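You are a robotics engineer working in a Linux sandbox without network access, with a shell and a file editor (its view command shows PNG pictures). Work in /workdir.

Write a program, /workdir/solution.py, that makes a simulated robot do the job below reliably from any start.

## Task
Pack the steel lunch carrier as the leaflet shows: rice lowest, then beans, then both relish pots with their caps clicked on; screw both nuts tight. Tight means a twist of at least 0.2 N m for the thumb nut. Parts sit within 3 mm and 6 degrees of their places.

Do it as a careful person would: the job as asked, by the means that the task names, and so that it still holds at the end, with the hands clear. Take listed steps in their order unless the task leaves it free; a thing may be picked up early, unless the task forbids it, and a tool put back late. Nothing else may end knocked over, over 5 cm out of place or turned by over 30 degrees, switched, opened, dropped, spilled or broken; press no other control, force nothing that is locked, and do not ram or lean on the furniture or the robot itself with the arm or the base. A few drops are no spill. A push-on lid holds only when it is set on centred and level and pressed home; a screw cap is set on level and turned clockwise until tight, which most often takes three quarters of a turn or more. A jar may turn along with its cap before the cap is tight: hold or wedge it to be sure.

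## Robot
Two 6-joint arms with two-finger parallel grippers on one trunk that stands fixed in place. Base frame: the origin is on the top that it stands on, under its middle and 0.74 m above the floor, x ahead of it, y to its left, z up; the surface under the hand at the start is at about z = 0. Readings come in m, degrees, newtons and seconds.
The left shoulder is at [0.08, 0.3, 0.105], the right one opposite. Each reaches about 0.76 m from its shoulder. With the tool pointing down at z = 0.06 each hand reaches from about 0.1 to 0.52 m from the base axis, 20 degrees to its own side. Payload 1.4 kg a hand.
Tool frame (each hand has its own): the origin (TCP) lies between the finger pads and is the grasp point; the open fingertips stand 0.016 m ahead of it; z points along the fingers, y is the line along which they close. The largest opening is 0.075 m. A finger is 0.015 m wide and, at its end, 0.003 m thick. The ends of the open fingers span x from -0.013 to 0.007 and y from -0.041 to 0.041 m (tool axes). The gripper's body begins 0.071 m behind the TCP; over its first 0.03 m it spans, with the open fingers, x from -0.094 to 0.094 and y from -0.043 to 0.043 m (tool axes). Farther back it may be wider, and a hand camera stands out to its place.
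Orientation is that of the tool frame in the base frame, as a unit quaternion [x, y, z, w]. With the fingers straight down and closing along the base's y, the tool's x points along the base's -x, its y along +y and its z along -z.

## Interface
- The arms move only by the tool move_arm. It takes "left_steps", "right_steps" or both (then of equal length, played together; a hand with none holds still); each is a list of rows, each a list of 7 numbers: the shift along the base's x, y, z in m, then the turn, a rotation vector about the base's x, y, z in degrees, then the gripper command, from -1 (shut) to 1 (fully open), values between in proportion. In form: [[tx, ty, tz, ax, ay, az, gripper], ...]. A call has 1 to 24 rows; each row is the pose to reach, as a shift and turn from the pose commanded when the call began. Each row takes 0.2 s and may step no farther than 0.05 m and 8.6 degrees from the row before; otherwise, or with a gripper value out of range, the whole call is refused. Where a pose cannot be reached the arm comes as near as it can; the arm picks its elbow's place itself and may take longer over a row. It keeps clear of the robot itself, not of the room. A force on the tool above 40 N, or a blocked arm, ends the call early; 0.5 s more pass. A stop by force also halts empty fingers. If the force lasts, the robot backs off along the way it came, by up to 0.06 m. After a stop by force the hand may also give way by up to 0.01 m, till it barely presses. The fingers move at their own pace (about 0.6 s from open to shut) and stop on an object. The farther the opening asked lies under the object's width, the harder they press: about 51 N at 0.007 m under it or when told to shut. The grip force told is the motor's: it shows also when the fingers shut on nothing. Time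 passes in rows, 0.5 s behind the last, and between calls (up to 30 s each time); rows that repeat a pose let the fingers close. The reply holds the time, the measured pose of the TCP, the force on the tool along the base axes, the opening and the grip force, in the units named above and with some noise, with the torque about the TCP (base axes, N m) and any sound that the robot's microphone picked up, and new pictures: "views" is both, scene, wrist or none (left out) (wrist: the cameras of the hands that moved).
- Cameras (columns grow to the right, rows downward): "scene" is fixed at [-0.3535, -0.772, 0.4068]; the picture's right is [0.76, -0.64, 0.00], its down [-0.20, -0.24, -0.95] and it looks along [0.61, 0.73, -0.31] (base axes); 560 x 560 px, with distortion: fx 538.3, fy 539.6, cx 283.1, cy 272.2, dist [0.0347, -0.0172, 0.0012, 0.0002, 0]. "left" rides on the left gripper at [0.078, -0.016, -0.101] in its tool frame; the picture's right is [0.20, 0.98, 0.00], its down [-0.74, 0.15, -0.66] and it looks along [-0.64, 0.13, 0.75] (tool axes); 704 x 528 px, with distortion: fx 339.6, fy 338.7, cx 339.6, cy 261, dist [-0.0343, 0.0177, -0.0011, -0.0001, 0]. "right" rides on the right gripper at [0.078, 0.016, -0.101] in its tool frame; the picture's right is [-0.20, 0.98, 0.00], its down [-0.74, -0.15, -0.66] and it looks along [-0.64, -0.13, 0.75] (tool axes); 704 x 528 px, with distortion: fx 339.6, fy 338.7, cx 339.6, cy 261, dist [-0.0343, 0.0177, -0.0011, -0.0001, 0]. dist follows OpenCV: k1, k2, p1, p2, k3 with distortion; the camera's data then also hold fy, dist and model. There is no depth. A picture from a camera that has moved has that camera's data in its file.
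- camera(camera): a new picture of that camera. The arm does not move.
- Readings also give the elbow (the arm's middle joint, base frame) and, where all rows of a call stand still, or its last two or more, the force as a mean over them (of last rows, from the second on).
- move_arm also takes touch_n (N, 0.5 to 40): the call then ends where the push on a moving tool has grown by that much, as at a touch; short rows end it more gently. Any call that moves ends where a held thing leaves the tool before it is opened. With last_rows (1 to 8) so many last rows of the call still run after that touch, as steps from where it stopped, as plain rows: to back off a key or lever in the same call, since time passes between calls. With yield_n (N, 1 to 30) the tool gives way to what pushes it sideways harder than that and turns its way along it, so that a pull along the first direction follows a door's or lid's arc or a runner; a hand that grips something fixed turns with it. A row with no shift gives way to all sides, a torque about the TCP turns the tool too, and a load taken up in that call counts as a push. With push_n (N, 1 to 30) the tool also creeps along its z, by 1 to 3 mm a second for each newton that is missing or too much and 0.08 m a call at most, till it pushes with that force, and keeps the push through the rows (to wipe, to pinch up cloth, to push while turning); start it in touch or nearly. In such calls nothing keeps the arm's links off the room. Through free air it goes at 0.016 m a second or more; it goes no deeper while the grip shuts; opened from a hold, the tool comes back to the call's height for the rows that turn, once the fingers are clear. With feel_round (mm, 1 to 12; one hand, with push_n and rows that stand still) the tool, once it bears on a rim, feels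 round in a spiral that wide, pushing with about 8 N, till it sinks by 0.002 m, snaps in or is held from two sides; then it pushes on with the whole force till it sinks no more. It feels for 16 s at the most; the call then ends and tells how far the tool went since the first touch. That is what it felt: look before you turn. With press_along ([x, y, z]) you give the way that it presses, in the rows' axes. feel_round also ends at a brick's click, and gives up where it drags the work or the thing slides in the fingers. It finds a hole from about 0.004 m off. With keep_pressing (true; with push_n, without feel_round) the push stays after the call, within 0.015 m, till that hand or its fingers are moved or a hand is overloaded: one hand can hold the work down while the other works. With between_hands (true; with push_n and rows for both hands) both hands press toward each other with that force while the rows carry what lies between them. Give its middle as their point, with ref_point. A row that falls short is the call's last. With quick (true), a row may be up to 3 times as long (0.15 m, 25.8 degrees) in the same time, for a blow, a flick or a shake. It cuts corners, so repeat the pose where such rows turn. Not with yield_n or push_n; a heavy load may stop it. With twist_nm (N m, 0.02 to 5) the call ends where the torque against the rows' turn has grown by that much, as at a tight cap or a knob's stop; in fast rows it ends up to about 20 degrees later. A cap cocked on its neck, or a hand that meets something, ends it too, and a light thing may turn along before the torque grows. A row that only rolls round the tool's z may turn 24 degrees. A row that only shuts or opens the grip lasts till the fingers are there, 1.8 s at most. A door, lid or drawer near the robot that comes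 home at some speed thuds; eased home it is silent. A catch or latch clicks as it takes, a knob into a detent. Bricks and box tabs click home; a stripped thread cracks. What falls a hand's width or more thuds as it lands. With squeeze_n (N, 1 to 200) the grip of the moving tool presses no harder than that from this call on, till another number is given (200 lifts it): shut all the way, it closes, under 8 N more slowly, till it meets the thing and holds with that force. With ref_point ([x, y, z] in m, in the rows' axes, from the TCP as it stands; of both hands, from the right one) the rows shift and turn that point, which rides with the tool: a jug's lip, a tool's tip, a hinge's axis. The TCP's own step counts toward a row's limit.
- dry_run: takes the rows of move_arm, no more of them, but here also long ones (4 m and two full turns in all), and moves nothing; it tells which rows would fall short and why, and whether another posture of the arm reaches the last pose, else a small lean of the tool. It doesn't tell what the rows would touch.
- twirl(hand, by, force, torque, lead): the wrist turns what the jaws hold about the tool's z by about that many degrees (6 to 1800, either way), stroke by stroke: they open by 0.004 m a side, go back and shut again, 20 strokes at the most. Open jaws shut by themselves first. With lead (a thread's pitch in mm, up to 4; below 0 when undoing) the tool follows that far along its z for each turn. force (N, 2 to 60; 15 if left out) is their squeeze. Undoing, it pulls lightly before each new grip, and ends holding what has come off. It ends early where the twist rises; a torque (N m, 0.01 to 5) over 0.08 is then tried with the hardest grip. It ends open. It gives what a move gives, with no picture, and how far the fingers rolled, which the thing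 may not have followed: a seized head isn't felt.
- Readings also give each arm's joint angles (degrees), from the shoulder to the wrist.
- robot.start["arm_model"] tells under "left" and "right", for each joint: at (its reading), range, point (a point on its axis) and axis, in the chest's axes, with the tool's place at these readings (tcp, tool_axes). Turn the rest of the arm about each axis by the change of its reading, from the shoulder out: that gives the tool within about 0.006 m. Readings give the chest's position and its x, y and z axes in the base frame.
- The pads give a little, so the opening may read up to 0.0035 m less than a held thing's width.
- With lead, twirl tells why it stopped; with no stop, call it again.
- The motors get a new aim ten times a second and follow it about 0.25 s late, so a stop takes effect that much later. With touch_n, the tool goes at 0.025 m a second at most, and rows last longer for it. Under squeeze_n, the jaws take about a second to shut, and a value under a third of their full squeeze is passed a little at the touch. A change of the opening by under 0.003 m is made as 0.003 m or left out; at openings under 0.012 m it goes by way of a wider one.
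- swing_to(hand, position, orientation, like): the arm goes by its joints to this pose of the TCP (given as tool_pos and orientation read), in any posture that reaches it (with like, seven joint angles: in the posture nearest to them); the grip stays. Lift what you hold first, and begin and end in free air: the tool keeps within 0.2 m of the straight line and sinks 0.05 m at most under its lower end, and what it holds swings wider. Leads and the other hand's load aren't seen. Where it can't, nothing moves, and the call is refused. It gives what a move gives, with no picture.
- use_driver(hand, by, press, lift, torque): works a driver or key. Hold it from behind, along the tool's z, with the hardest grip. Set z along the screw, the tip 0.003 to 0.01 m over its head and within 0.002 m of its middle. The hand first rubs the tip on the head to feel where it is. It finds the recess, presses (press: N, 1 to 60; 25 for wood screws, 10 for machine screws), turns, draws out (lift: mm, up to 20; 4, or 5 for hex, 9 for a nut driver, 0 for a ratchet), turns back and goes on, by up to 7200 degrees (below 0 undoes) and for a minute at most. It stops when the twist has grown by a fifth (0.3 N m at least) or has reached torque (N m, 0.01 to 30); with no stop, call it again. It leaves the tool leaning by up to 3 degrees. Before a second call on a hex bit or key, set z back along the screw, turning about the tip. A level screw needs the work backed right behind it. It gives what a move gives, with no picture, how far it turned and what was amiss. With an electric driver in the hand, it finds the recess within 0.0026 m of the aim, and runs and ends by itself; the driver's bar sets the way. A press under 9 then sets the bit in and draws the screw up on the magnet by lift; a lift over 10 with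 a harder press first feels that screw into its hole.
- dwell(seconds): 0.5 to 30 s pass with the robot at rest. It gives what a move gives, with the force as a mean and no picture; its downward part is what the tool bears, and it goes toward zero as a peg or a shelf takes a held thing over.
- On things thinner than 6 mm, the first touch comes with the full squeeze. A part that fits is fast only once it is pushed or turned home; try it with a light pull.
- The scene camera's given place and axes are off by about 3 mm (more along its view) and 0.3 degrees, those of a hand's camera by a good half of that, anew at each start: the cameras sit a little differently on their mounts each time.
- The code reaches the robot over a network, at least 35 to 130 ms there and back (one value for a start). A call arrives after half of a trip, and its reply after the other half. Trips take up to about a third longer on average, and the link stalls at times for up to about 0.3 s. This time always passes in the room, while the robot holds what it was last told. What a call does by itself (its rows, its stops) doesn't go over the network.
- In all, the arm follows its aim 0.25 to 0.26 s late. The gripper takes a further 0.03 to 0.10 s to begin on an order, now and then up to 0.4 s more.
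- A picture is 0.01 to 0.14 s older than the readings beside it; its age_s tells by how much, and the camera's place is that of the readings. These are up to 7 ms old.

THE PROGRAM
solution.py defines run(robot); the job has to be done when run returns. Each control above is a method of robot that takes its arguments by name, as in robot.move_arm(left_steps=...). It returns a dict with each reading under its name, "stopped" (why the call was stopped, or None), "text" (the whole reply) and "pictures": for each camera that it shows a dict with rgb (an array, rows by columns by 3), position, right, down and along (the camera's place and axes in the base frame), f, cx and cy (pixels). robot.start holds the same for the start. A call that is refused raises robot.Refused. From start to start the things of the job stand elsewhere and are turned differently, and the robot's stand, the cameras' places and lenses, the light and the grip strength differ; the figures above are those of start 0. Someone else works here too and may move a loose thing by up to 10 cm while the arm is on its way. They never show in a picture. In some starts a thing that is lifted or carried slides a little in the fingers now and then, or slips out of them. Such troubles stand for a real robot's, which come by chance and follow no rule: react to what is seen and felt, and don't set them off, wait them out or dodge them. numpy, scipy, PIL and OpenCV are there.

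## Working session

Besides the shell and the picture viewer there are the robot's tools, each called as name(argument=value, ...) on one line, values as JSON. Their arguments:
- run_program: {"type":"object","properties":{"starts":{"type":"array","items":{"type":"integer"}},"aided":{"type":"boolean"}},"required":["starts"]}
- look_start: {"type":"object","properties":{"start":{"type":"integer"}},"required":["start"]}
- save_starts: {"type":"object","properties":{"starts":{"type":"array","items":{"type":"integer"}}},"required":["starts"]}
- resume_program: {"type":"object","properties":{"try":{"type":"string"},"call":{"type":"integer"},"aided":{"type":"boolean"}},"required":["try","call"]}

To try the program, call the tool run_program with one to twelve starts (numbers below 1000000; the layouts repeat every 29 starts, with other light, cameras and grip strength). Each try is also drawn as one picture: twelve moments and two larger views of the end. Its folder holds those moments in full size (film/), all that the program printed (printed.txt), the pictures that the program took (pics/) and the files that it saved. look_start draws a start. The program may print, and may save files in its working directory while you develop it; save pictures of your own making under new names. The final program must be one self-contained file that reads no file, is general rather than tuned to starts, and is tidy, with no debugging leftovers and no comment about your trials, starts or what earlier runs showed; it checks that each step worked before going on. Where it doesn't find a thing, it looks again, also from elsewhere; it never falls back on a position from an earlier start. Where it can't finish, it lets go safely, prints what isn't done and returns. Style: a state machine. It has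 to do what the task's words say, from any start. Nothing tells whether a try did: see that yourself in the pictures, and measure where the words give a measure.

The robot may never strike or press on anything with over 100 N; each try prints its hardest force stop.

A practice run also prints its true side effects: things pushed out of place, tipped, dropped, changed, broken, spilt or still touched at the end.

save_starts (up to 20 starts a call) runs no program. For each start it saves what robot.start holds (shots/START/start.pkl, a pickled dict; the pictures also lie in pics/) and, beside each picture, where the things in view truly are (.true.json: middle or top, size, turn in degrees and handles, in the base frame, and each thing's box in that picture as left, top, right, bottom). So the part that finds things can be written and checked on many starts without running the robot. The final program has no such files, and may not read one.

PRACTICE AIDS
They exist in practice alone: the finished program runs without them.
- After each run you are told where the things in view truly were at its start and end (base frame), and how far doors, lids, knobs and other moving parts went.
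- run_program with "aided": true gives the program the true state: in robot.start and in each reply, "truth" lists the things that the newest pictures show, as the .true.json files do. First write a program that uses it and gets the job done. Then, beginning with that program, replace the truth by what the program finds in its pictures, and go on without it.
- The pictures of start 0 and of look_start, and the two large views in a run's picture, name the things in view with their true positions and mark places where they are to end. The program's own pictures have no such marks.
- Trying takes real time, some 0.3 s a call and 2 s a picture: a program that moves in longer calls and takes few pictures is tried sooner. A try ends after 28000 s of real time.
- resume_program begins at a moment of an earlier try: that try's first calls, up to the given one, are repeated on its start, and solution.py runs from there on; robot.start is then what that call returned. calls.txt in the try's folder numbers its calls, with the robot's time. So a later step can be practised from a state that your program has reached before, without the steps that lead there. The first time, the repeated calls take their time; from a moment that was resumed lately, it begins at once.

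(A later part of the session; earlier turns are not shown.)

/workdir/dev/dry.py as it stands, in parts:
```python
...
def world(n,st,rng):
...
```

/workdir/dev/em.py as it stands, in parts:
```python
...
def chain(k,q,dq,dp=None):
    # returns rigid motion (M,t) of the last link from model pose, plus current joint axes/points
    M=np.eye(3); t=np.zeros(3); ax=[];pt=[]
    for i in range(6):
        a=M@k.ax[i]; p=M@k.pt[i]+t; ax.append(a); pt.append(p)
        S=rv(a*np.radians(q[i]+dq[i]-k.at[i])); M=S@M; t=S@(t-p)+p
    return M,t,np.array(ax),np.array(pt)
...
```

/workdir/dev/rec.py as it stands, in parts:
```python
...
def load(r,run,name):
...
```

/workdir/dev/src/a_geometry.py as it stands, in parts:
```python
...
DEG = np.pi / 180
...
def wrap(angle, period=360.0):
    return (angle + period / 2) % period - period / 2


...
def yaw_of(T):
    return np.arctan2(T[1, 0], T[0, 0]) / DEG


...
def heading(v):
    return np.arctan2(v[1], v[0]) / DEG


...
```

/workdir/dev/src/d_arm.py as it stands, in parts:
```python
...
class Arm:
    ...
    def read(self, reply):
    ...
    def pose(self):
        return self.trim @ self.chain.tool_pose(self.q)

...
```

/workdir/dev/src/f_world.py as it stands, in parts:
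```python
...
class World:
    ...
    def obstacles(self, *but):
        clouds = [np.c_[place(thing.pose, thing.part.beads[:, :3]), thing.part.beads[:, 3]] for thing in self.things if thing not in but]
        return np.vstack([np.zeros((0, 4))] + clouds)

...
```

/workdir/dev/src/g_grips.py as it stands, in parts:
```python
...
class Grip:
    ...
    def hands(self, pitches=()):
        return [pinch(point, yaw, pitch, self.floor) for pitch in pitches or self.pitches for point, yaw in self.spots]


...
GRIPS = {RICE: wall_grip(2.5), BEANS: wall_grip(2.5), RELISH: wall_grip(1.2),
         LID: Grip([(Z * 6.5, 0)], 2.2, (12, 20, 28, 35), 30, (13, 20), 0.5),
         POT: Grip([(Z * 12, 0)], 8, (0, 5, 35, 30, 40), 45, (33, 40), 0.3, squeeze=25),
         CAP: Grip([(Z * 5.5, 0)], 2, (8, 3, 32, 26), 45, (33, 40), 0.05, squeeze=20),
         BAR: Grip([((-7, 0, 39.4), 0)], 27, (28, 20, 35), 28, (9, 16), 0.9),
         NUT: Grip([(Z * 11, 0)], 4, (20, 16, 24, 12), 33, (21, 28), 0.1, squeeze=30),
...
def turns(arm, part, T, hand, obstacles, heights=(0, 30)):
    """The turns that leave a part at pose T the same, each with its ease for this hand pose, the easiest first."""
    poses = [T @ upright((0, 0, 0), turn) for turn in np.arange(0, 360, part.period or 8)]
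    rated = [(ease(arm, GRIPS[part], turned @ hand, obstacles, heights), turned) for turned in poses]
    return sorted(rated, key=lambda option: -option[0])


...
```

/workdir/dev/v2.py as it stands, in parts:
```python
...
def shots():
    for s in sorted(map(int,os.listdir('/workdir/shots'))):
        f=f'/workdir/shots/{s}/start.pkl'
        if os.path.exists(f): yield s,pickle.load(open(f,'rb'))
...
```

```bash
cd /workdir/dev; cat src/h_hands.py
```

```text
# ---------------------------------------------------------------- handling things by sight

class Hands(World):
    """Takes, carries and sets things, each time after a close look that trims the arm."""

    CLOSE = leeway(1.5, 1.5, 0.5, 0.3)
    NEARING = (12, 9, 6, 4, 3, 2, 2)

    def close_look(self, arm):
        view = self.look(arm)
        view.spread = self.CLOSE
        if arm.load:
            self.see_load(arm, view)
        return view

    @staticmethod
    def trim(arm, view):
        arm.trim = view.tool @ inverse(arm.chain.tool_pose(view.q))
        if arm.load:
            arm.load.pose = view.tool @ arm.hold

    def see_load(self, arm, view):
        """Fit how the load sits in the fingers; that it has slid is believed only where it fits clearly better so."""
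        load, held, fits = arm.load, view.tool @ arm.hold, []
        load.outline = join(load.part.outline, *load.part.foot)
        pinched = place(inverse(arm.hold), (0, 0, 5))
        firm, slid = (leeway(0.5, 0.7, 0.5, 0.3), leeway(1, 5, 6, 0.3)) if load.part in CUTLERY else (leeway(0.7, 0.7, 0.7, 1.5), leeway(4, 4, 6, 4))
        for spread, bonus in ((firm, 0.06), (slid, 0)):
            load.expect(held, spread, pinched)
            fits.append((fit_alone(view, load, self.NEARING) + bonus, load.pose))
        if max(quality for quality, _ in fits) < load.part.least:
            for drop, tip in itertools.product((0, 5, 10), (-8, 0, 8)):
                load.expect(turned_about(view.tool[:3, 3], view.tool[:3, 1] * tip * DEG) @ raised(held, -drop), slid, pinched)
                fits.append((fit_alone(view, load, self.NEARING[1:]) - 0.05, load.pose))
        _, load.pose = max(fits[:1] + [option for option in fits if option[0] > load.part.least], key=lambda option: option[0])
        arm.hold = inverse(view.tool) @ load.pose
        say('   load', [round(float(q), 2) for q, _ in fits[:2]], len(fits), between(held, load.pose) * D6, arm.width)  #D

    def see_loose(self, arm, thing):
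        """Look at a standing thing from close by."""
        view = self.close_look(arm)
        thing.outline = thing.part.outline
        thing.expect(thing.pose, leeway(3, 0.1, 0.05, 8 if thing.part in CUTLERY else 2) if tilt_of(thing.pose) < 0.5 else leeway(3, 2, 2, 2))
        quality = fit([view], thing, self.NEARING)
        say('   loose', quality, between(thing.expected, thing.pose) * D6, view.slack * D6); drawn(view, [thing], f'p{arm.robot.n}')  #D
        if quality < 0.85 * thing.part.least or norm(view.slack[:3]) > 6:
            thing.pose = thing.expected
            raise Lost(f"the {thing.part.name} is not where it was")
        self.trim(arm, view)

    def carrier(self, spread):
        """The frame with all that is packed in it, as one thing."""
        top = max(thing.at[2] for thing in self.packed if thing.part in (FRAME, *TINS))
        shown = [thing for thing in self.packed if thing.part is not LID or thing.at[2] > top]
        outline = join(*[moved(thing.outline, inverse(self.frame.pose) @ thing.pose) for thing in shown])
        return Thing(Part("carrier", outline), self.frame.pose, spread)

    def move_carrier(self, T):
        shift = T @ inverse(self.frame.pose)
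        for thing in self.packed:
            thing.pose = tidy_pose(place(shift, thing.at), (shift @ thing.pose)[:3, :3])

    def see_carrier(self, arm, base):
        """Look at the carrier, then at the one thing in it that is to bear the load."""
        first, fits = self.close_look(arm), []
        for spread, needed in ((leeway(0.7, 0.05, 0.03, 0.2), 0), (leeway(4, 0.05, 0.03, 4), 0.12)):
            view, carrier = copy.copy(first), self.carrier(spread)
            adjust([(view, carrier)], self.NEARING)
            hits, count = tally([view], carrier)
            fits.append(((hits + 5) / (count + 20) - needed, view, carrier))
            say('   carrier', fits[-1][0], count, between(self.frame.pose, carrier.pose)[[0, 1, 5]] * D6[[0, 1, 5]], view.slack * D6, chance(view, carrier))  #D
        quality, view, carrier = max(fits, key=lambda option: option[0])
        drawn(view, [carrier] + [arm.load] * bool(arm.load), f'p{arm.robot.n}')  #D
        if quality < 0.25 or norm(view.slack[:3]) > 7:
            raise CarrierLost("the carrier is not where it was")
        self.move_carrier(carrier.pose)
        base.expect(base.pose, leeway(0.5, 0.1, 0.03, 0.3))
        fit_alone(view, base, (4, 3, 2, 2))
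        say('   base', between(base.expected, base.pose) * D6)  #D
        self.trim(arm, view)
        return view

    def find_carrier(self, arm):
        """Look for the carrier from the arm's own side, keeping a load upright."""
        pitch = 180 - tilt_of(arm.hold) if arm.load else 25
        side = np.sign(arm.chain.foot[1])
        for x, y in ((240, 190), (300, 160), (200, 230)):
            spot = vec(self.frame.at[0] * 0.3 + x * 0.7, self.frame.at[1] + side * y, 170)
            try:
                view = self.look_from(arm, (spot, heading(self.frame.at - spot), pitch))
            except Lost:
                raise
            except Trouble:
                continue
            carrier = self.carrier(STANDING)
            shown = carrier.outline[view.unblocked(view.trace(carrier.outline, carrier.pose)[0])]
            view.blockers = [arm.load] if arm.load else []
            found = [Thing(Part("carrier", shown), T) for T, _ in
                     search([view], thinned(shown, 120), carrier.pose, 111, 3, np.arange(-20, 21, 4), most=3)]
            quality, carrier = max([(fit_alone(view, seen, self.NEARING), seen) for seen in found], key=lambda option: option[0], default=(0, None))
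            say('  find carrier', quality, carrier and between(self.frame.pose, carrier.pose) * D6); drawn(view, [carrier] * bool(carrier), f'p{arm.robot.n}')  #D
            if quality > 0.4 and tally([view], carrier)[0] > 60:
                return self.move_carrier(carrier.pose)
        raise CarrierLost("the carrier was not found")

    def take(self, arm, thing, hand):
        """Look at a thing from just above, and shut the fingers on it."""
        grip = GRIPS[thing.part]
        goal = thing.pose @ hand
        arm.move(raised(goal, 12), goal, step=12)
        arm.settle(goal, 0.9)
        if norm(arm.miss(goal)) > 3:
            raise Trouble(f"the fingers do not get round the {thing.part.name}")
        arm.load, arm.widths, arm.hold = thing, grip.widths, inverse(hand)
        arm.grip(0, squeeze_n=grip.squeeze)
        say('  shut', arm.width, arm.reply[arm.side + '_finger_force'], between(goal, arm.pose) * D6)  #D
        arm.hold = pose(place(inverse(arm.pose), goal[:3, 3]) * vec(1, 0, 1)) @ inverse(hand)

    def lift(self, arm, height):
        arm.force, arm.force_point = Z * GRIPS[arm.load.part].weight, place(arm.hold, Z * 15)
        arm.move(raised(arm.pose, height), step=10)
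        self.close_look(arm)

    @staticmethod
    def let_go(arm):
        """Ease off, open, and rise clear of what was held."""
        thing = arm.load
        arm.relax()
        thing.pose, thing.outline = arm.pose @ arm.hold, thing.part.outline
        arm.grip(GRIPS[thing.part].opening)
        arm.load = None
        arm.move(arm.leaned(raised(arm.pose, 25), 1), step=10)

    def stand(self, arm, spot, hand):
        """Stand the load, taken with this hand pose, at a free spot; one that hangs lower or askew is let down less far."""
        thing = arm.load
        goal = spot @ hand
        goal = raised(goal, spot[2, 3] + thing.part.beads[:, 2].min() - place(goal @ arm.hold, thing.part.beads[:, :3])[:, 2].min())
        self.go(arm, raised(goal, GRIPS[thing.part].lift))
        arm.move(raised(goal, 4), step=12)
        arm.move(raised(goal, -3), step=3, touching=True)
        self.let_go(arm)
        thing.pose = upright((*thing.at[:2], spot[2, 3]), yaw_of(thing.pose))

    def free_spot(self, arm, thing, hands):
        """A free spot among the surveyed things where the arm gets at a thing with all these hand poses, turned for the first."""
        area, hull, obstacles = self.AREAS[arm.side], self.floors[arm], self.obstacles(thing)
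        spots = [shifted(area, (x, y, 0)) for x in range(-150, 151, 10) for y in range(-150, 151, 10)]
        spots = [T for T in spots if cv2.pointPolygonTest(hull, tuple(T[:2, 3]), False) > 0]
        planes = thing.part.planes[:-2]
        gaps = [(place(inverse(T), obstacles[:, :3]) @ planes[:, :3].T + planes[:, 3]).max(1).min() for T in spots]
        roomy = [T for T, gap in zip(spots, gaps) if gap > min(14, max(gaps) - 1) and gap > 5]
        options = []
        for T in sorted(roomy, key=lambda T: abs(norm(T[:3, 3] - arm.chain.foot) - 220))[:30]:
            rated = [turns(arm, thing.part, T, hand, obstacles)[0] for hand in hands]
            options.append((min(rating for rating, _ in rated), rated[0][1]))
            if options[-1][0] > 7:
                break
        rating, spot = max(options, key=lambda option: option[0], default=(0, None))
        say('  spot', len(roomy), len(options), rating, spot is not None and spot[:3, 3])  #D
        if rating <= 0:
            raise Trouble(f"there is no free spot for the {thing.part.name}")
        return spot

    def find(self, arm, thing):
        """Look for a thing that was moved or dropped: from here, from above its last place, then from all round."""
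        others = [other for other in self.things if other is not thing]
        above = [((*thing.at[:2] + shift, 170), heading(thing.at - arm.chain.foot), 0) for shift in (vec(20, 0), vec(0, 60), vec(0, -60))]
        for number, viewpoint in enumerate([None] + above + self.VIEWPOINTS[arm.side]):
            try:
                view = self.look_from(arm, viewpoint) if viewpoint else self.look(arm)
            except Trouble:
                continue
            view.blockers = others
            for level in (BOARD_TOP, 0)[:1 + bool(number)]:
                around = upright((*thing.at[:2], level), yaw_of(thing.pose))
                for seen in spot([view], thing.part, around, 120 if number < 4 else 200, 4, 32 if number < 2 else 88):
                    if all(norm(seen.at - other.at) > 20 + 40 * (thing.part in TINS) for other in others):
                        say('  found', thing.part.name, number, level, seen.at, yaw_of(seen.pose), support([view], seen)); drawn(view, [seen], f'p{arm.robot.n}')  #D
                        thing.expect(upright(seen.at, yaw_of(seen.pose)), STANDING)
                        return
        raise Trouble(f"the {thing.part.name} was not found")
```

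```bash
cd /workdir/dev; cat src/i_packer.py
```

```text
# ---------------------------------------------------------------- the job

@dataclass(eq=False)
class Step:
    """One part to pack, at a spot on what an earlier step packed (or on the frame).

    It begins to fit in at the height entry above its spot, with the points given by tips,
    and is brought there at the height over. A step that tightens names the step that set its nut on.
    """

    name: str
    side: str
    part: Part
    spot: tuple
    entry: float = 0.0
    over: float = 0.0
    on: "Step" = None
    tips: tuple = ((0, 0, 0),)
    tightens: "Step" = None
    thing: Thing = None
    done: bool = False


def leaflet():
    """The steps in the leaflet's order. One nut alone would lever the bar up, so both are run down before either is tightened."""
    def tin(part, level):
        z = PLATE_TOP + level * TIER
        return Step(part.name, "left", part, (0, 0, z), ROD_TOP - EAR_BOTTOM - z, ROD_TOP + 15 - z,
                    tips=[(side * ROD_X, 0, EAR_BOTTOM) for side in SIDES])

    def lid(step):
        return Step(f"lid of the {step.name}", "left", LID, (0, 0, LID_SEAT), 9, max(ROD_TOP + 15 - step.spot[2] - LID_SEAT, 30), step)

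    rice, beans, relish = (tin(part, level) for level, part in enumerate(TINS))
    places = dict(zip(("left", "right"), SIDES))
    pots = [Step(f"{name} relish pot", "right", POT, (side * SEAT_X, 0, SEAT_TOP), 3, 55, relish) for name, side in places.items()]
    caps = [Step(f"cap of the {pot.name}", "right", CAP, (0, 0, CAP_SEAT), 7, 38, pot) for pot in pots]
    bar = Step(BAR.name, "right", BAR, (0, 0, BAR_SEAT), ROD_TOP - BAR_SEAT, 33, tips=[(side * ROD_X, 0, 0) for side in SIDES])
    nuts = [Step(f"{name} thumb nut", "right", NUT, (side * ROD_X, 0, THREAD_START), 7, 21) for name, side in places.items()]
    twists = [Step(f"{word} of the {nut.name}", "right", NUT, (*nut.spot[:2], NUT_SEAT), tightens=nut)
              for word in ("tightening", "second tightening") for nut in nuts[::-1]]
    cutlery = [Step(part.name, "right", part, (side * SOCKET_X, SOCKET_Y, PLATE_TOP), SOCKET_TOP - PLATE_TOP, 70)
               for part, side in zip(CUTLERY, SIDES)]
    return [rice, lid(rice), beans, lid(beans), relish, *pots, *caps, lid(relish), bar, *nuts, *twists, *cutlery]


class Packer(Hands):
    """The state machine: each state does its part, checks it, and returns the next state."""

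    RESTS = {"left": ((250, 290, 170), -10, 10), "right": ((240, -330, 195), -10, 15)}
    MOST_TROUBLES = 10
    SIDESTEPS = ((0, 0, 0), (0, 0, 0), (1.3, 0, 0), (-1.3, 0, 0), (0, 1.3, 0), (0, -1.3, 0))
    NUT_GAP, STIFF, TIGHT = 1.0, 0.13, 0.33

    def __init__(self, robot):
        super().__init__(robot)
        self.robot, self.steps, self.step, self.arm = robot, leaflet(), None, self.right
        self.hand = self.origin = self.aside = self.spot = self.arc = None
        self.troubles, self.jams, self.failed, self.idle_twists = 0, 0, [], []

    def run(self, state):
        while state:
            say('>', state.__name__, self.robot.n)  #D
            try:
                state = state()
            except (Trouble, self.robot.Refused) as trouble:
                state = self.recover(trouble, state)

    def recover(self, trouble, state):
        """The state that mends a trouble."""
        print(f"{self.step.name if self.step else 'survey'}: {trouble}")
        say('TROUBLE', trouble, self.robot.n)  #D
        self.troubles += 1
        if state in (self.give_up, self.finish):
            return self.finish if state == self.give_up else self.report
        if self.troubles > self.MOST_TROUBLES or state == self.seek:
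            return self.give_up
        if self.step is None:
            return self.survey_all
        if isinstance(trouble, Lost):
            return self.seek
        if isinstance(trouble, CarrierLost):
            return self.seek_carrier
        if isinstance(trouble, Stuck):
            return self.back_off
        if state in (self.pick, self.grasp_nut) and not self.arm.load:
            self.failed.append(self.step.thing.pose @ self.hand)
        return self.start_over

    # ---- helpers

    @property
    def base(self):
        return self.step.on.thing if self.step.on else self.frame

    @property
    def seat(self):
        """The pose at which the step's thing is to end."""
        return self.base.pose @ self.spot

    def goal(self, height=0.0):
        """The hand's pose with the load this high above its seat; after a jam, a little to one side."""
        sidestep = self.SIDESTEPS[self.jams % len(self.SIDESTEPS)]
        return shifted(self.seat, Z * height + sidestep) @ inverse(self.arm.hold)

    def misses(self, height):
        return self.arm.miss(self.goal(height), place(self.arm.hold, self.step.tips))

    def near_seat(self, *but):
        """The obstacles round the step's seat."""
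        return self.obstacles(*but, {CAP: self.base, NUT: self.frame}.get(self.step.part))

    def at_seat(self, thing):
        return norm((thing.at - self.seat[:3, 3])[:2]) < 12

    def rest(self, arm):
        self.go(arm, arm.leaned(hand_pose(*self.RESTS[arm.side])))

    def see_packed(self):
        """Whether the step's thing shows at or just above its seat."""
        thing, fits = self.step.thing, []
        last = thing.pose
        thing.pose, thing.outline = self.seat, thing.part.outline
        view = self.see_carrier(self.arm, self.base)
        seated, astray = (leeway(0.7, 1, 1, 3), leeway(1, 4, 4, 4)) if thing.part in (NUT, *CUTLERY) else (leeway(1.5, 1, 1, 0.3), leeway(4, 4, 4, 4))
        for height, spread, bonus in ((0, seated, 0.12), (0, astray, 0), (6, astray, 0)):
            thing.expect(raised(self.seat, height), spread)
            fits.append((fit_alone(view, thing, self.NEARING[1:]) + bonus, thing.pose))
        quality, thing.pose = max(fits, key=lambda option: option[0])
        say('  PLACED', self.step.name, [round(float(q), 2) for q, _ in fits], between(self.seat, thing.pose) * D6, truth(self, thing)); drawn(view, [thing], f'q{self.robot.n}')  #D
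        if quality < 0.4:
            thing.pose = last
        return quality >= 0.4

    # ---- states: the survey and the choice of a step

    def survey_all(self):
        self.forget(self.troubles)
        self.survey_board()
        self.survey_frame(self.left)
        self.rest(self.left)
        self.go(self.right, self.right.leaned(hand_pose((380, -290, 190), 0, 15)))
        self.survey_tray()
        self.survey_frame(self.right)
        return self.next_step

    def next_step(self):
        checkpoint(self)  #D
        step = next((step for step in self.steps if not step.done), None)
        if step is None:
            return self.finish
        say('=====', step.name)  #D
        self.step, self.spot = step, pose(step.spot)
        self.troubles, self.jams, self.failed = 0, 0, []
        if step.tightens:
            step.thing = step.tightens.thing
        return self.start_over

    def start_over(self):
        """Get the step's arm ready with an empty hand, and the other one out of its way."""
        arm = getattr(self, self.step.side)
        if arm is not self.arm:
            self.rest(self.arm)
        self.arm = arm
        if arm.load:
            return self.release if self.at_seat(arm.load) and self.misses(0)[:, 2].mean() < 4 else self.put_back
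        return self.grasp_nut if self.step.part is NUT and self.step.thing in self.packed else self.choose

    # ---- states: taking a thing

    def choose(self):
        """Choose the thing and the grip; a thing that cannot be gripped well where it stands is moved first."""
        step, arm = self.step, self.arm
        things = [step.thing] if step.thing else [t for t in self.things if t.part is step.part and t not in self.packed]
        hands = suited_hands(arm, step.part, self.seat, self.near_seat(*things), (0, min(step.entry + 15, step.over)))
        grasp, self.aside = first_grasp(arm, things, hands, self.obstacles, self.failed), None
        if grasp is None and hands:
            things.sort(key=lambda thing: norm(thing.at - arm.chain.foot))
            grasps = (first_grasp(arm, [thing], GRIPS[step.part].hands(UPRIGHT_PITCHES), self.obstacles, self.failed) for thing in things)
            grasp = next(filter(None, grasps), None)
            self.aside = grasp and self.free_spot(arm, grasp[0], (grasp[1], hands[0]))
        if grasp is None:
            self.failed.clear()
            raise Trouble(f"the {step.name} cannot be gripped")
        step.thing, self.hand = grasp
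        return self.pick

    def pick(self):
        arm, thing, grip = self.arm, self.step.thing, GRIPS[self.step.part]
        arm.opening = grip.opening
        self.go(arm, raised(thing.pose @ self.hand, 30))
        self.see_loose(arm, thing)
        self.take(arm, thing, self.hand)
        if self.at_seat(thing):
            self.lift(arm, max(self.seat[2, 3] + self.step.entry + 12 - thing.at[2], 10))
        else:
            self.origin = thing.pose
            self.lift(arm, grip.lift)
        return self.carry if self.aside is None else self.put_aside

    def put_aside(self):
        self.stand(self.arm, self.aside, self.hand)
        return self.choose

    def put_back(self):
        """Stand the load where it was taken, to grip it anew."""
        arm = self.arm
        if self.at_seat(arm.load):
            self.rise()
        rating, spot = turns(arm, arm.load.part, self.origin, self.hand, self.obstacles(arm.load))[0]
        self.stand(arm, spot if rating > 0 or arm.load.part in CUTLERY else self.free_spot(arm, arm.load, [self.hand]), self.hand)
        return self.choose

    # ---- states: setting it in

    def carry(self):
        """Bring the load over its seat, turned the way that suits the arm best."""
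        step, arm = self.step, self.arm
        seat, hand, obstacles = self.base.pose @ pose(step.spot), inverse(arm.hold), self.near_seat(step.thing)
        if step.part is NUT:
            self.arc = widest_arc(arm, seat[:3, 3] + Z * (NUT_SEAT - THREAD_START), hand, obstacles)
            rating, seat = 0, upright(seat[:3, 3], self.arc[0])
        else:
            rating, seat = turns(arm, step.part, seat, hand, obstacles, (0, min(step.entry + 15, step.over)))[0]
        say('  carry', rating)  #D
        if rating < -3:
            raise Trouble(f"the {step.name} has slid in the fingers")
        self.spot = inverse(self.base.pose) @ seat
        self.go(arm, arm.leaned(self.goal(step.over)))
        self.see_carrier(arm, self.base)
        return self.line_up

    def line_up(self):
        """Take a second look where that shows more, and settle just above where the load fits in."""
        step, arm = self.step, self.arm
        if step.part is BAR:
            above = self.goal(step.over)
            arm.move(above, arm.leaned(shifted(above, 22 * above[:3, 1] * -np.sign(arm.chain.mount[1, 3]) + 20 * np.cross(Z, above[:3, 1]))), step=15)
            self.see_carrier(arm, self.base)
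            arm.move(self.goal(step.over - 3), step=12)
        elif step.part in (*TINS, LID):
            arm.move(self.goal(step.entry + 12), step=15)
            self.see_carrier(arm, self.base)
        arm.move(self.goal(step.entry + 4), step=12)
        arm.settle(self.goal(step.entry + 4), 0.6, place(arm.hold, step.tips), 4)
        say('  set', self.misses(step.entry + 4).ravel())  #D
        if norm(self.misses(step.entry + 4)).max() > 3.5:
            raise Stuck(f"something is in the way of the {step.name}")
        return self.lower

    def lower(self):
        """Let the load down and press it lightly home; the arm's lag tells where it stands on something."""
        step, arm = self.step, self.arm
        arm.heard = ""
        stages = [(step.entry - 12, 3), (step.entry - 32, 6), (8, 12)]
        for height, pace in [stage for stage in stages if 4 < stage[0] <= step.entry - 12]:
            arm.move(self.goal(height), step=pace, touching=True)
            say('  down', height, self.misses(height).ravel(), force(arm))  #D
            if self.misses(height)[:, 2].mean() > 6:
                raise Stuck(f"the {step.name} does not go in")
        arm.move(self.goal(-2), step=3, touching=True)
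        for push in (4, 8):
            if self.misses(0)[:, 2].mean() > 2:
                say('  push', self.misses(0).ravel(), force(arm))  #D
                arm.press(-Z * push, place(arm.hold, Z * 8))
        say('  down 0', self.misses(0).ravel(), force(arm))  #D
        if self.misses(0)[:, 2].mean() > 3.5:
            raise Stuck(f"the {step.name} does not go home")
        return {CAP: self.press_cap, NUT: self.run_nut_down}.get(step.part, self.release)

    def rise(self):
        """Draw the load straight up out of its seat."""
        arm = self.arm
        arm.force = Z * GRIPS[self.step.part].weight
        arm.move(raised(arm.pose, max(self.step.entry + 10 - self.misses(0)[:, 2].mean(), 5)), step=8, touching=True)

    def back_off(self):
        self.rise()
        self.jams += 1
        return {2: self.seek_carrier, 6: self.put_back}.get(self.jams, self.carry)

    def press_cap(self):
        """Press the cap harder and harder until it snaps on."""
        arm = self.arm
        arm.grip(0, squeeze_n=45)
        for push in range(12, 40, 3):
            pressed = arm.press(-Z * push, place(arm.hold, Z * 8))
            say('  press', push, self.misses(0).ravel(), force(arm), arm.width)  #D
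            if "snap" in arm.heard or not pressed:
                break
        arm.relax()
        return self.release

    def release(self):
        self.let_go(self.arm)
        if self.step.part in (POT, CAP):
            self.arm.move(self.arm.leaned(raised(self.arm.pose, self.step.over - 20), 1), step=15)
        return self.inspect

    def inspect(self):
        """See that the thing sits in its seat; one that does not is taken up again."""
        step, arm, thing = self.step, self.arm, self.step.thing
        if not self.see_packed():
            self.go(arm, arm.leaned(turned_about(thing.at, Z * 25 * DEG * np.sign(arm.q[5] * arm.chain.axes[0, 2])) @ raised(arm.pose, 15)))
            if not self.see_packed():
                raise Lost(f"the {step.part.name} does not show in its place")
        error = between(self.seat, thing.pose)
        if step.part is NUT and thing not in self.packed:
            self.packed.append(thing)
        if norm(error[:2]) > 3 or error[2] > 3 or norm(error[3:]) > 6 * DEG:
            raise Trouble(f"the {step.part.name} does not sit in its place")
        if step.part is CAP and "snap" not in arm.heard:
            raise Trouble(f"the {step.name} has not clicked")
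        thing.pose = shifted(self.base.pose @ pose(self.spot[:3, 3]), error[:3] * vec(1, 1, 0) * (step.part in (LID, POT)))
        if thing not in self.packed:
            self.packed.append(thing)
        step.done = True
        return self.next_step

    # ---- states: the nuts

    def grasp_nut(self):
        """Grip a nut that is on its rod, at the beginning of a stroke."""
        arm, nut = self.arm, self.step.thing
        self.hand = GRIPS[NUT].hands()[len(self.failed) % len(GRIPS[NUT].pitches)]
        self.arc = widest_arc(arm, place(self.frame.pose, (*self.step.spot[:2], NUT_SEAT)), self.hand, self.near_seat(nut))
        arm.opening = GRIPS[NUT].opening
        self.go(arm, arm.leaned(raised(upright(nut.at, self.arc[0]) @ self.hand, 25)))
        view = self.see_carrier(arm, self.frame)
        nut.expect(upright(nut.at, self.arc[0]), leeway(1, 0.5, 0.05, 0.05))
        quality = fit_alone(view, nut, self.NEARING[2:])
        say('  nut', quality, between(nut.expected, nut.pose) * D6, self.arc)  #D
        if quality < 0.8 * NUT.least:
            raise CarrierLost("the nut does not show on its rod")
        self.take(arm, nut, self.hand)
        return self.tighten_nut if self.step.tightens else self.run_nut_down

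    def stroke(self, axis, first, last, pace, **options):
        """Swing the hand round a nut's axis, by pace degrees a row; tells whether it ran without a stop by twist."""
        yaws = np.linspace(first, last, int(np.ceil(abs(last - first) / pace)) + 1)[1:]
        hands = [upright(axis, yaw) @ inverse(self.arm.hold) for yaw in (*yaws, last)]
        ran = self.arm.move(*hands, touching=not self.arm.opening, **options)
        if not ran and "torque" not in (self.arm.reply["stopped"] or ""):
            raise Trouble("the hand was stopped while it turned the nut")
        return ran

    def grip_anew(self, axis, yaw, squeeze):
        self.arm.grip(GRIPS[NUT].opening)
        self.stroke(axis, yaw, self.arc[0], 5.5)
        self.arm.grip(0, squeeze_n=squeeze)

    def run_nut_down(self):
        """Press the nut into its thread, and turn it down to just above the bar."""
        arm, (first, last) = self.arm, self.arc
        start = min(self.step.thing.at[2] - self.frame.at[2], THREAD_START)
        axis = np.r_[(arm.pose @ arm.hold)[:2, 3], self.frame.at[2] + start]
        degrees = max(start - NUT_SEAT - self.NUT_GAP, 0.1) / THREAD_LEAD * 360
        count = int(np.ceil(degrees / (first - last)))
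        last = first - degrees / count
        say('  run down', self.arc, start, count)  #D
        self.spot = pose((*self.step.spot[:2], NUT_SEAT + self.NUT_GAP))
        for number in range(count):
            if number:
                self.grip_anew(axis, last, GRIPS[NUT].squeeze)
            arm.force = -Z * 3 * (number < 2)
            ran = self.stroke(axis, first, last, 5.5, twist_nm=0.2)
            say('   stroke', number, between(upright(axis, last), arm.pose @ arm.hold) * D6, arm.twist, arm.width) if number % 5 == 0 or not ran else 0  #D
            if not ran:
                break
            self.idle_twists.append(arm.twist)
            if arm.force.any():
                arm.relax()
            axis[2] -= THREAD_LEAD * (first - last) / 360
        return self.release

    def tighten_nut(self):
        """Turn the nut slowly, and by small steps once it grows stiff, until it bears the twist beyond the arm's own friction."""
        arm, (first, last) = self.arm, self.arc
        axis = np.r_[(arm.pose @ arm.hold)[:2, 3], self.step.thing.at[2]]
        arm.grip(0, squeeze_n=200)
        yaw, stiff, turned, friction = first, True, 0, np.clip(np.median(self.idle_twists or [0]), 0.04, 0.2)
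        while turned < 4 * 360:
            if yaw - last < 10:
                self.grip_anew(axis, yaw, 200)
                yaw = first
            by = 4 if stiff else min(24, yaw - last)
            ran = self.stroke(axis, yaw, yaw - by, 3, twist_nm=self.TIGHT + 0.1)
            say('   twist', turned, by, ran, between(upright(axis, yaw - by), arm.pose @ arm.hold) * D6, arm.twist, arm.width)  #D
            if not ran or arm.twist - friction > self.TIGHT:
                return self.release
            yaw, stiff, turned = yaw - by, arm.twist - friction > self.STIFF, turned + by
            axis[2] = max(axis[2] - THREAD_LEAD * by / 360, self.seat[2, 3])
        raise Trouble("the nut does not get tight")

    # ---- states: mending and ending

    def seek(self):
        """Find the step's thing again after it was moved or has left the fingers."""
        arm, thing = self.arm, self.step.thing
        if arm.load:
            thing.pose, arm.load, arm.force = arm.pose @ arm.hold, None, np.zeros(3)
            arm.grip(GRIPS[thing.part].opening)
            arm.move(arm.leaned(raised(arm.pose, 25), 1), step=10)
        thing.outline = thing.part.outline
        if self.at_seat(thing) and self.see_packed():
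            return self.inspect
        self.find(arm, thing)
        return self.start_over

    def seek_carrier(self):
        self.find_carrier(self.arm)
        if self.arm.load:
            return self.carry
        if self.step.thing and self.step.thing not in self.packed:
            self.step.thing.pose = self.seat
        return self.start_over

    def give_up(self):
        """Set down what is in the hand."""
        if self.arm.load:
            if self.step.thing in self.packed or self.at_seat(self.arm.load) and self.misses(0)[:, 2].mean() < self.step.entry:
                self.let_go(self.arm)
            else:
                self.put_back()
        return self.finish

    def finish(self):
        self.rest(self.arm)
        return self.report

    def report(self):
        missing = [step.name for step in self.steps if not step.done]
        print("Not done: " + ", ".join(missing) if missing else "The lunch carrier is packed.")
        say('END', missing)  #D
```

```bash
cd /workdir/dev; cat dry.py; cat lg.sh; cat last.sh; cat x10.py; cat off.py; ls /workdir /workdir/runs; ls /workdir/shots | tr '\n' ' '
```

```text
# kinematics-only run of the state machine on saved layouts
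exec(open('/workdir/dev/off.py').read())
LOG=[]
def say(*a): LOG.append(a); VERB and print(*a)
VERB=os.environ.get('V'); drawn=checkpoint=lambda *a:None; force=chance=truth=lambda *a:''
NAMES={'rice tin':RICE,'bean tin':BEANS,'relish tin':RELISH,'dished tin lid':LID,'relish pot':POT,'relish pot cap':CAP,'thumb nut':NUT,'carrying bar':BAR,'red lunch spoon':SPOON,'blue lunch fork':FORK}
class FR:
    n=0
    class Refused(Exception): pass
def play(s,path,touching=False,**o):
    for q in path:
        if s.room(q)<0: say('BODY',s.room(q)); s.reply={'stopped':None}; return False
        s.q=s.aim=q
    s.robot.n+=1; s.robot.rows+=len(path); s.twist=.5 if o.get('twist_nm',0)>.3 else 0; s.heard+='snap'; return True
def grip(s,opening,**o): s.opening=opening; s.width=opening or (np.mean(s.widths) if s.load else 0)
Arm.play=play; Arm.grip=grip; Arm.allows=lambda s,T:s.room(s.solve(T))>1
find_mount=lambda v:None; View=lambda *a:None; fit_alone=lambda *a:1
class P(Packer):
    def close_look(s,arm): arm.load and setattr(arm.load,'pose',arm.pose@arm.hold)
    def see_loose(s,*a): pass
    def see_carrier(s,arm,b): s.close_look(arm)
    def see_packed(s): s.step.thing.pose=s.seat; return True
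    def find_carrier(s,arm): pass
def layout(n):
    T=[]
    for f in sorted(glob.glob(f'/workdir/shots/{n}/**/*.true.json',recursive=True)):
        d=json.load(open(f))
        for t in (d if isinstance(d,list) else d.get('things',d.get('truth'))):
            if not any(u['name']==t['name'] and norm(vec(*u['centre'])-t['centre'])<.005 for u in T): T.append(t)
    return T
def world(n,st,rng):
    r=FR(); r.start=st; r.rows=0; W=P(r); dx=-rng.uniform(-3,14)*X
    for a in (W.left,W.right): a.chain.calibration[3:6]=rng.uniform(-1,1,3)*vec(7,2.5,3)*DEG
    T=layout(n)
    for t in T:
        c=vec(*t['centre'])*1000+dx
        if t['name'] in NAMES: W.things.append(Thing(NAMES[t['name']],upright((*c[:2],8),t['yaw'])))
        if 'frame' in t['name']: W.frame=Thing(FRAME,upright((*c[:2],0),t['yaw'])@pose((0,-14.1,0)))
    # complete the tray from its pattern
    bar=next(t for t in W.things if t.part is BAR)
    for part,xs in ((POT,((-45,-130),(23,-130))),(CAP,((-45,-62),(23,-62))),(NUT,((130,-130),(130,-62)))):
        for x,y in xs:
            B=upright(bar.at,wrap(yaw_of(bar.pose)+90,180)-90)@pose((x,y,0))
            if not any(t.part is part and norm(t.at-B[:3,3])<15 for t in W.things): W.things.append(Thing(part,B))
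    for a in (W.left,W.right): W.floors[a]=cv2.convexHull(np.array([t.at[:2] for t in W.things if t.at[1]*a.chain.foot[1]>0],np.float32))
    assert len(W.things)==15,(n,[t.part.name for t in W.things])
    W.things.append(W.frame); W.packed.append(W.frame); W.rest(W.left); W.go(W.right,W.right.leaned(hand_pose(*W.FRAME_VIEWS['right'][1]))); return W
if 'LIB' not in globals():
    import io,contextlib
    S=dict(shots()); seed=int(os.environ.get('SEED',0))
    for n in map(int,sys.argv[1:]):
        if n not in S: continue
        LOG.clear(); t0=time.time(); W=world(n,S[n],np.random.default_rng(n+100*seed)); out=io.StringIO()
        with contextlib.redirect_stdout(sys.stdout if VERB else out): W.run(W.next_step)
        g=[(round(float(a[2]),1),a[1]) for a in LOG if a[0]=='  grasp' and a[2]<4]; c=[round(float(a[1]),1) for a in LOG if a[0]=='  carry' and a[1]<3 and a[1]!=0]
        from collections import Counter
        print(n,W.frame.at[:2].round(),round(yaw_of(W.frame.pose)),'%ds'%(time.time()-t0),'narrow',[int(a[1][0]) for a in LOG if a[0]=='  narrow'],'aside',sum(a[0]=='  spot' for a in LOG),'arc',[a[1][0]-a[1][1] for a in LOG if a[0]=='  run down'],g,c,{k[:70]:v for k,v in Counter(out.getvalue().split('\n')).items() if k and 'is packed' not in k},flush=True)
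#!/bin/bash
# lg.sh run-glob from-regex [lines] [cols]
awk -v p="$2" '$0~p{f=1} f' /workdir/runs/$1/log.txt | grep -vE "^ *(twist|stroke) " | sed 's/  */ /g; s/\[ /[/g; s/np.float64//g; s/array//g; s/-0\. /0 /g; s/ n=[0-9]* on=.*//' | cut -c1-${4:-170} | head -${3:-60}
#!/bin/bash
# last.sh [lines] : the newest run's log
cd /workdir; d=$(ls -d runs/* | tail -1); echo $d; tail -n ${1:-200} $d/log.txt | sed 's/  */ /g; s/\[ /[/g; s/np.float64//g; s/array//g; s/-0\. /0 /g' | cut -c1-${2:-240}
def run(robot):
    r=Rec(robot); W=revive(r,'029','s11')
    W.run(W.next_step)
exec(open('/workdir/dev/v2.py').read())
for _f in sorted(glob.glob('/workdir/dev/src/[d-z]*.py')): exec(compile(open(_f).read(),_f,'exec'))
class Fake:
    start=pickle.load(open('/workdir/shots/0/start.pkl','rb'))
L,R=Arm(Fake,'left'),Arm(Fake,'right')
def rebuild(run):
    """views of a run with chains re-calibrated from the pickled state"""
    R_=loadrec(run); st=withrgb(R_[0][2]); C={k:mkchain(st,k) for k in NOM}; return R_,C,recviews(R_,C)
def state(run,name):
    class U(pickle.Unpickler):
        def persistent_load(s,k):
            if k.startswith('cls:'): return globals()[k[4:]]
            return next((p for p in globals().values() if isinstance(p,Part) and p.name==k[5:]),None) if k.startswith('part') else None
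    return U(open(glob.glob(f'/workdir/runs/{run}*/state_{name}.pkl')[0],'rb')).load()[0]
/workdir:
__pycache__
dev
pics
runs
shots
solution.py
start0

/workdir/runs:
002_start1
004_start0
005_start9
006_start1
006_start9
007_start9
008_start0
008_start12
008_start20
008_start3
008_start7
009_start3
010_start3
011_start3
012_start3
013_start3
014_start3
015_start3
016_start3
017_start3
018_start3
019_start3
020_start3
021_start3
022_start3
023_start3
024_start3
025_start3
026_start3
027_start3
028_start3
029_start3
030_start3
031_start3
032_start3
033_start3
034_start0
034_start12
034_start20
034_start7
0 1 10 11 12 13 14 15 17 18 19 2 20 21 22 23 24 25 26 27 28 3 4 5 6 7 8 9 
```

View /workdir/start0/pics/000_scene.png

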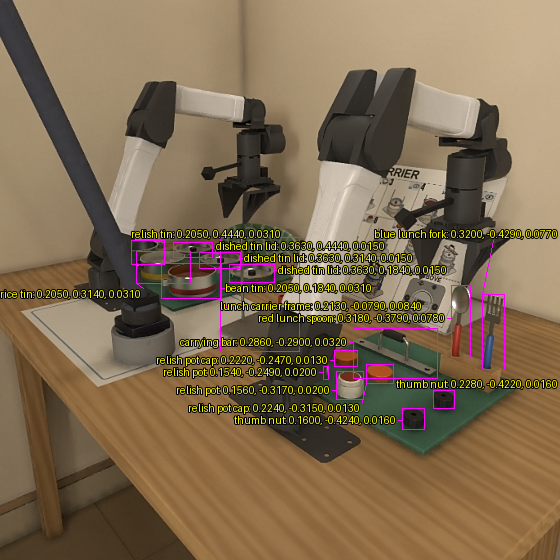

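```bash
cd /workdir/dev; cat > cut3.py <<'EOF'
LIB=1
exec(open('/workdir/dev/dry.py').read())
S=dict(shots())
for n in map(int,sys.argv[1:]):
    W=world(n,S[n],np.random.default_rng(n)); arm=W.right
    print(n,'cal',arm.chain.calibration[3:6]/DEG,'frame',W.frame.at,yaw_of(W.frame.pose))
    # pack the carrier
    for st in W.steps[:-6]:
        t=next(t for t in W.things if t.part is st.part and t not in W.packed); st.thing=t; t.pose=(st.on.thing if st.on else W.frame).pose@pose(st.spot); W.packed.append(t)
    for st in W.steps[-2:]:
        t=next(t for t in W.things if t.part is st.part); seat=W.frame.pose@pose(st.spot); g=GRIPS[st.part]
        print(' ',st.name,t.at,round(yaw_of(t.pose)))
        for p in (0,8,15,22,30,38,45):
            h=g.hands((p,))[0]
            a=turns(arm,st.part,seat,h,W.obstacles(t),(0,54))
            print('   ',p,'goal',[(round(e,1),round(wrap(heading((T@h)[:3,1])-90))) for e,T in a],'src',[[(round(e,1),round(wrap(heading((T@h)[:3,1])-90))) for e,T in turns(arm,st.part,t.pose,h,W.obstacles(t),(z,))] for z in (0,30,45)])
        st.thing=t; t.pose=seat
EOF
python3 cut3.py 1 7 | sed 's/np.float64//g'
```

```text
1 cal [-2.63 -0.38  1.97] frame [213.2  -73.25   0.  ] -89.0
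  spoon [ 314.3 -356.     8. ] -90
    0 goal [(-inf, -89), (-inf, 91)] src [[((7.5), -90), ((7.3), 90)], [((0.6), -90), ((0.4), 90)], [((-2.8), -90), ((-3.0), 90)]]
    8 goal [((-2.7), 91), (-inf, -89)] src [[((8.7), -90), ((5.1), 90)], [((1.9), -90), ((-1.7), 90)], [((-1.5), -90), ((-5.2), 90)]]
    15 goal [((4.2), 91), (-inf, -89)] src [[((8.7), -90), ((2.6), 90)], [((2.5), -90), ((-4.3), 90)], [((-1.0), -90), (-inf, 90)]]
    22 goal [((3.3), 91), (-inf, -89)] src [[((8.6), -90), ((-0.6), 90)], [((2.4), -90), (-inf, 90)], [((-1.0), -90), (-inf, 90)]]
    30 goal [((1.5), 91), (-inf, -89)] src [[((8.3), -90), ((-5.0), 90)], [((1.5), -90), (-inf, 90)], [((-1.9), -90), (-inf, 90)]]
    38 goal [((-0.8), 91), (-inf, -89)] src [[((6.2), -90), (-inf, 90)], [((-0.6), -90), (-inf, 90)], [((-4.0), -90), (-inf, 90)]]
    45 goal [((-2.7), 91), (-inf, -89)] src [[((3.3), -90), (-inf, 90)], [((-3.6), -90), (-inf, 90)], [(-inf, -90), (-inf, 90)]]
  fork [ 314.3 -406.     8. ] -90
    0 goal [((-4.7), -89), (-inf, 91)] src [[((7.3), 90), ((7.3), -90)], [((0.5), 90), ((0.4), -90)], [((-3.0), 90), ((-3.2), -90)]]
    8 goal [((-0.6), 91), (-inf, -89)] src [[((8.7), -90), ((3.7), 90)], [((3.2), -90), ((-3.2), 90)], [((-0.3), -90), (-inf, 90)]]
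    15 goal [((4.2), 91), (-inf, -89)] src [[((8.7), -90), ((-0.1), 90)], [((5.3), -90), (-inf, 90)], [((1.8), -90), (-inf, 90)]]
    22 goal [((8.5), 91), (-inf, -89)] src [[((8.7), -90), ((-4.3), 90)], [((6.9), -90), (-inf, 90)], [((3.4), -90), (-inf, 90)]]
    30 goal [((8.8), 91), (-inf, -89)] src [[((8.7), -90), (-inf, 90)], [((8.0), -90), (-inf, 90)], [((4.6), -90), (-inf, 90)]]
    38 goal [((8.7), 91), (-inf, -89)] src [[((8.7), -90), (-inf, 90)], [((8.2), -90), (-inf, 90)], [((4.8), -90), (-inf, 90)]]
    45 goal [((8.7), 91), (-inf, -89)] src [[((8.6), -90), (-inf, 90)], [((7.4), -90), (-inf, 90)], [((4.0), -90), (-inf, 90)]]
7 cal [-2.8   1.87 -2.97] frame [239.33 -81.77   0.  ] -95.0
  spoon [ 362.37 -356.      8.  ] -90
    0 goal [(-inf, -95), (-inf, 85)] src [[((6.8), 90), ((6.3), -90)], [((-0.1), 90), ((-0.7), -90)], [((-3.7), 90), ((-4.3), -90)]]
    8 goal [((-3.7), 85), (-inf, -95)] src [[((7.6), -90), ((4.7), 90)], [((0.6), -90), ((-2.3), 90)], [((-3.0), -90), ((-5.9), 90)]]
    15 goal [((3.6), 85), (-inf, -95)] src [[((8.2), -90), ((2.3), 90)], [((1.3), -90), ((-4.7), 90)], [((-2.3), -90), (-inf, 90)]]
    22 goal [((3.3), 85), (-inf, -95)] src [[((8.3), -90), ((-0.8), 90)], [((1.4), -90), (-inf, 90)], [((-2.2), -90), (-inf, 90)]]
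    30 goal [((1.5), 85), (-inf, -95)] src [[((7.7), -90), ((-5.0), 90)], [((0.8), -90), (-inf, 90)], [((-2.8), -90), (-inf, 90)]]
    38 goal [((-0.8), 85), (-inf, -95)] src [[((6.0), -90), (-inf, 90)], [((-0.8), -90), (-inf, 90)], [((-4.4), -90), (-inf, 90)]]
    45 goal [((-2.7), 85), (-inf, -95)] src [[((3.5), -90), (-inf, 90)], [((-3.3), -90), (-inf, 90)], [(-inf, -90), (-inf, 90)]]
  fork [ 362.37 -406.      8.  ] -90
    0 goal [(-inf, -95), (-inf, 85)] src [[((6.6), 90), ((5.4), -90)], [((-0.3), 90), ((-1.7), -90)], [((-3.9), 90), ((-5.4), -90)]]
    8 goal [((-1.0), 85), (-inf, -95)] src [[((8.2), -90), ((3.0), 90)], [((1.2), -90), ((-4.0), 90)], [((-2.5), -90), (-inf, 90)]]
    15 goal [((4.1), 85), (-inf, -95)] src [[((8.7), -90), ((-0.7), 90)], [((3.3), -90), (-inf, 90)], [((-0.3), -90), (-inf, 90)]]
    22 goal [((8.5), 85), (-inf, -95)] src [[((8.7), -90), ((-5.0), 90)], [((5.0), -90), (-inf, 90)], [((1.4), -90), (-inf, 90)]]
    30 goal [((8.8), 85), (-inf, -95)] src [[((8.6), -90), (-inf, 90)], [((6.4), -90), (-inf, 90)], [((2.8), -90), (-inf, 90)]]
    38 goal [((8.8), 85), (-inf, -95)] src [[((8.6), -90), (-inf, 90)], [((6.9), -90), (-inf, 90)], [((3.4), -90), (-inf, 90)]]
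    45 goal [((8.8), 85), (-inf, -95)] src [[((8.6), -90), (-inf, 90)], [((6.6), -90), (-inf, 90)], [((3.1), -90), (-inf, 90)]]
```

```bash
cd /workdir; ls runs/033_start3 | head -30; dev/lg.sh '033_start3' 'spoon' 60; python3 -c "
import pickle;s=pickle.load(open('shots/0/start.pkl','rb'));print(s['arm_model']['right'])"
```

```text
calls.txt
film
film.png
log.txt
p363.jpg
p373.jpg
p471.jpg
p476.jpg
p485.jpg
p581.jpg
p584.jpg
p628.jpg
p631.jpg
p680.jpg
p683.jpg
p700.jpg
p703.jpg
p781.jpg
p784.jpg
p797.jpg
p801.jpg
p810.jpg
p821.jpg
p824.jpg
p833.jpg
p846.jpg
p849.jpg
p858.jpg
p867.jpg
p873.jpg
===== spoon
> start_over 797
> choose 797
 suited [(5.5, 8), ((4.5), 15), ((1.9), 22)]
 grasp spoon 7.49 [310.14 -361.55 7.99] pitch 8.0 yaw -93.57
> pick 797
 loose 0.6 [-0.79 0.31 0. 0 -0.01 2.17] [0.2 -0.08 -0.37 0.16 0.67 -0.04]
 shut 4.0 51.0 [-0.75 -0.27 -1.42 0.14 0.22 0.44]
 load [0.82, 0.82] 2 [1.14 6.92 -3.21 6.38 -2.07 0.12] 4.0
> carry 806
 carry -1.19
 load [0.58, 0.7] 2 [3.83 5.39 3.1 4.9 -3.46 3.08] 4.0
 carrier 0.56 267 [-0.09 0.07 -0.03] [0.41 -0.34 0.41 0.11 0.09 0.04]
 carrier 0.43 259 [-0.46 0.84 -0.18] [0.06 -0.12 0.47 0.18 0.11 0 ]
 base [0 0.03 0. 0 0. -0.01]
> line_up 810
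 set [-0.1 0.08 0.01]
> lower 812
 down 27.4 [-0.33 0.16 -0.52] [1. 1.2 0.6]
 down 7.4 [-0.39 0.14 -0.31] [0.8 1.7 0.2]
 down 8 [0.01 -0.22 -0.77] [0.4 -0.2 0. ]
 down 0 [-0.13 0.25 -0.11] [0.8 2.5 2.6]
> release 816
> inspect 819
 carrier 0.53 250 [-0.17 0.27 -0.04] [0.8 -1.22 0.33 0.2 0.2 0.06]
 carrier 0.41 238 [-0.98 1.27 -0.2 ] [0.14 -0.18 0.2 0.19 0.25 0 ]
 base [0.03 0.02 0 0 0. 0.01]
 PLACED spoon [0.55, 0.51, 0.74] [-0.18 1.53 3.73 2.29 0.35 -2.91] ('TRUE', ([-29.8, 72.3, 6. ]), -4, 0)
TROUBLE the spoon does not sit in its place 821
> start_over 821
> choose 821
 suited [(5.5, 8), ((4.5), 15), ((2.0), 22)]
 grasp spoon 8.96 [248.56 -58.92 9.72] pitch 8.0 yaw 65.53
> pick 821
 loose 0.68 [0.38 0.26 0. -0.4 -0.12 -0.44] [-0.09 -0.07 0 -0.01 0.05 0.01]
 shut 4.0 50.7 [-0.31 0.27 -0.55 -0.03 0.25 -0.26]
 load [0.65, 0.47] 2 [0.85 -0.86 -0.1 0.42 0.19 0.49] 4.0
> carry 830
 carry 3.87
 load [0.66, 0.66] 2 [0.39 -0.2 0.06 -0.29 -0.22 0.19] 4.0
 carrier 0.48 258 [-0.15 0.14 -0.05] [0.68 -0.65 0.42 0.16 0.24 0.1 ]
 carrier 0.36 257 [-0.72 0.64 -0.25] [0.1 -0.09 0.52 0.11 0.27 0 ]
 base [0. 0.04 0. 0. 0 -0.03]
> line_up 833
 set [0.16 0.29 0.06]
> lower 835
 down 27.4 [0.21 1.02 -0.9 ] [2.1 1.7 1.5]
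 down 7.4 [0.03 1.17 -0.57] [3. 3. 1.4]
 down 8 [-0.1 1.22 -1.08] [0.8 0.8 1.1]
 push [0.12 0.94 4.1 ] [2.7 2. 4.4]
 push [-0.64 1.27 3.99] [0.1 0.1 2.5]
 down 0 [-1.43 2.03 3.38] [0. -2.7 5.3]
> release 841
> inspect 844
 carrier 0.51 259 [-0.06 0.06 -0.04] [0.28 -0.3 0.11 0.11 0.13 0.08]
 carrier 0.39 258 [-0.26 0.35 -0.2 ] [0.04 -0.05 0.17 0.09 0.15 0. ]
 base [0.01 0.04 0. 0. 0 -0.03]
 PLACED spoon [0.48, 0.44, 0.54] [-0.15 0.6 4.7 3.02 -1.09 1.26] ('TRUE', ([-29.5, 71.3, 6. ]), -1, 0)
TROUBLE the spoon does not sit in its place 846
> start_over 846
{'at': [0.35, 26.58, 0.0, 71.69, 83.77, 89.9, 0.53], 'range': [[-148.0, 173.0], [-88.0, 118.0], [0.0, 0.0], [2.0, 175.0], [-88.0, 88.0], [2.0, 178.0], [-118.0, 118.0]], 'point': [[0.06, -0.3, -0.0409], [0.08, -0.2999, 0.0], [0.08, -0.2999, 0.0], [0.1981, -0.2991, 0.2361], [0.4492, -0.2976, 0.2603], [0.486, -0.2974, 0.1849], [0.4453, -0.2976, 0.151]], 'axis': [[0.0, 0.0, 1.0], [-0.0061, 1.0, 0.0], [0.0, 0.0, 0.0], [-0.0061, 1.0, 0.0], [-0.0061, 1.0, 0.0], [-0.9993, -0.0061, 0.0356], [-0.0357, 0.0016, -0.9994]], 'slides': [False, False, False, False, False, False, False], 'tcp': [0.3967, -0.2972, 0.0217], 'tool_axes': [[-0.9994, 0.0031, 0.0357], [0.0032, 1.0, 0.0015], [-0.0357, 0.0016, -0.9994]]}
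```

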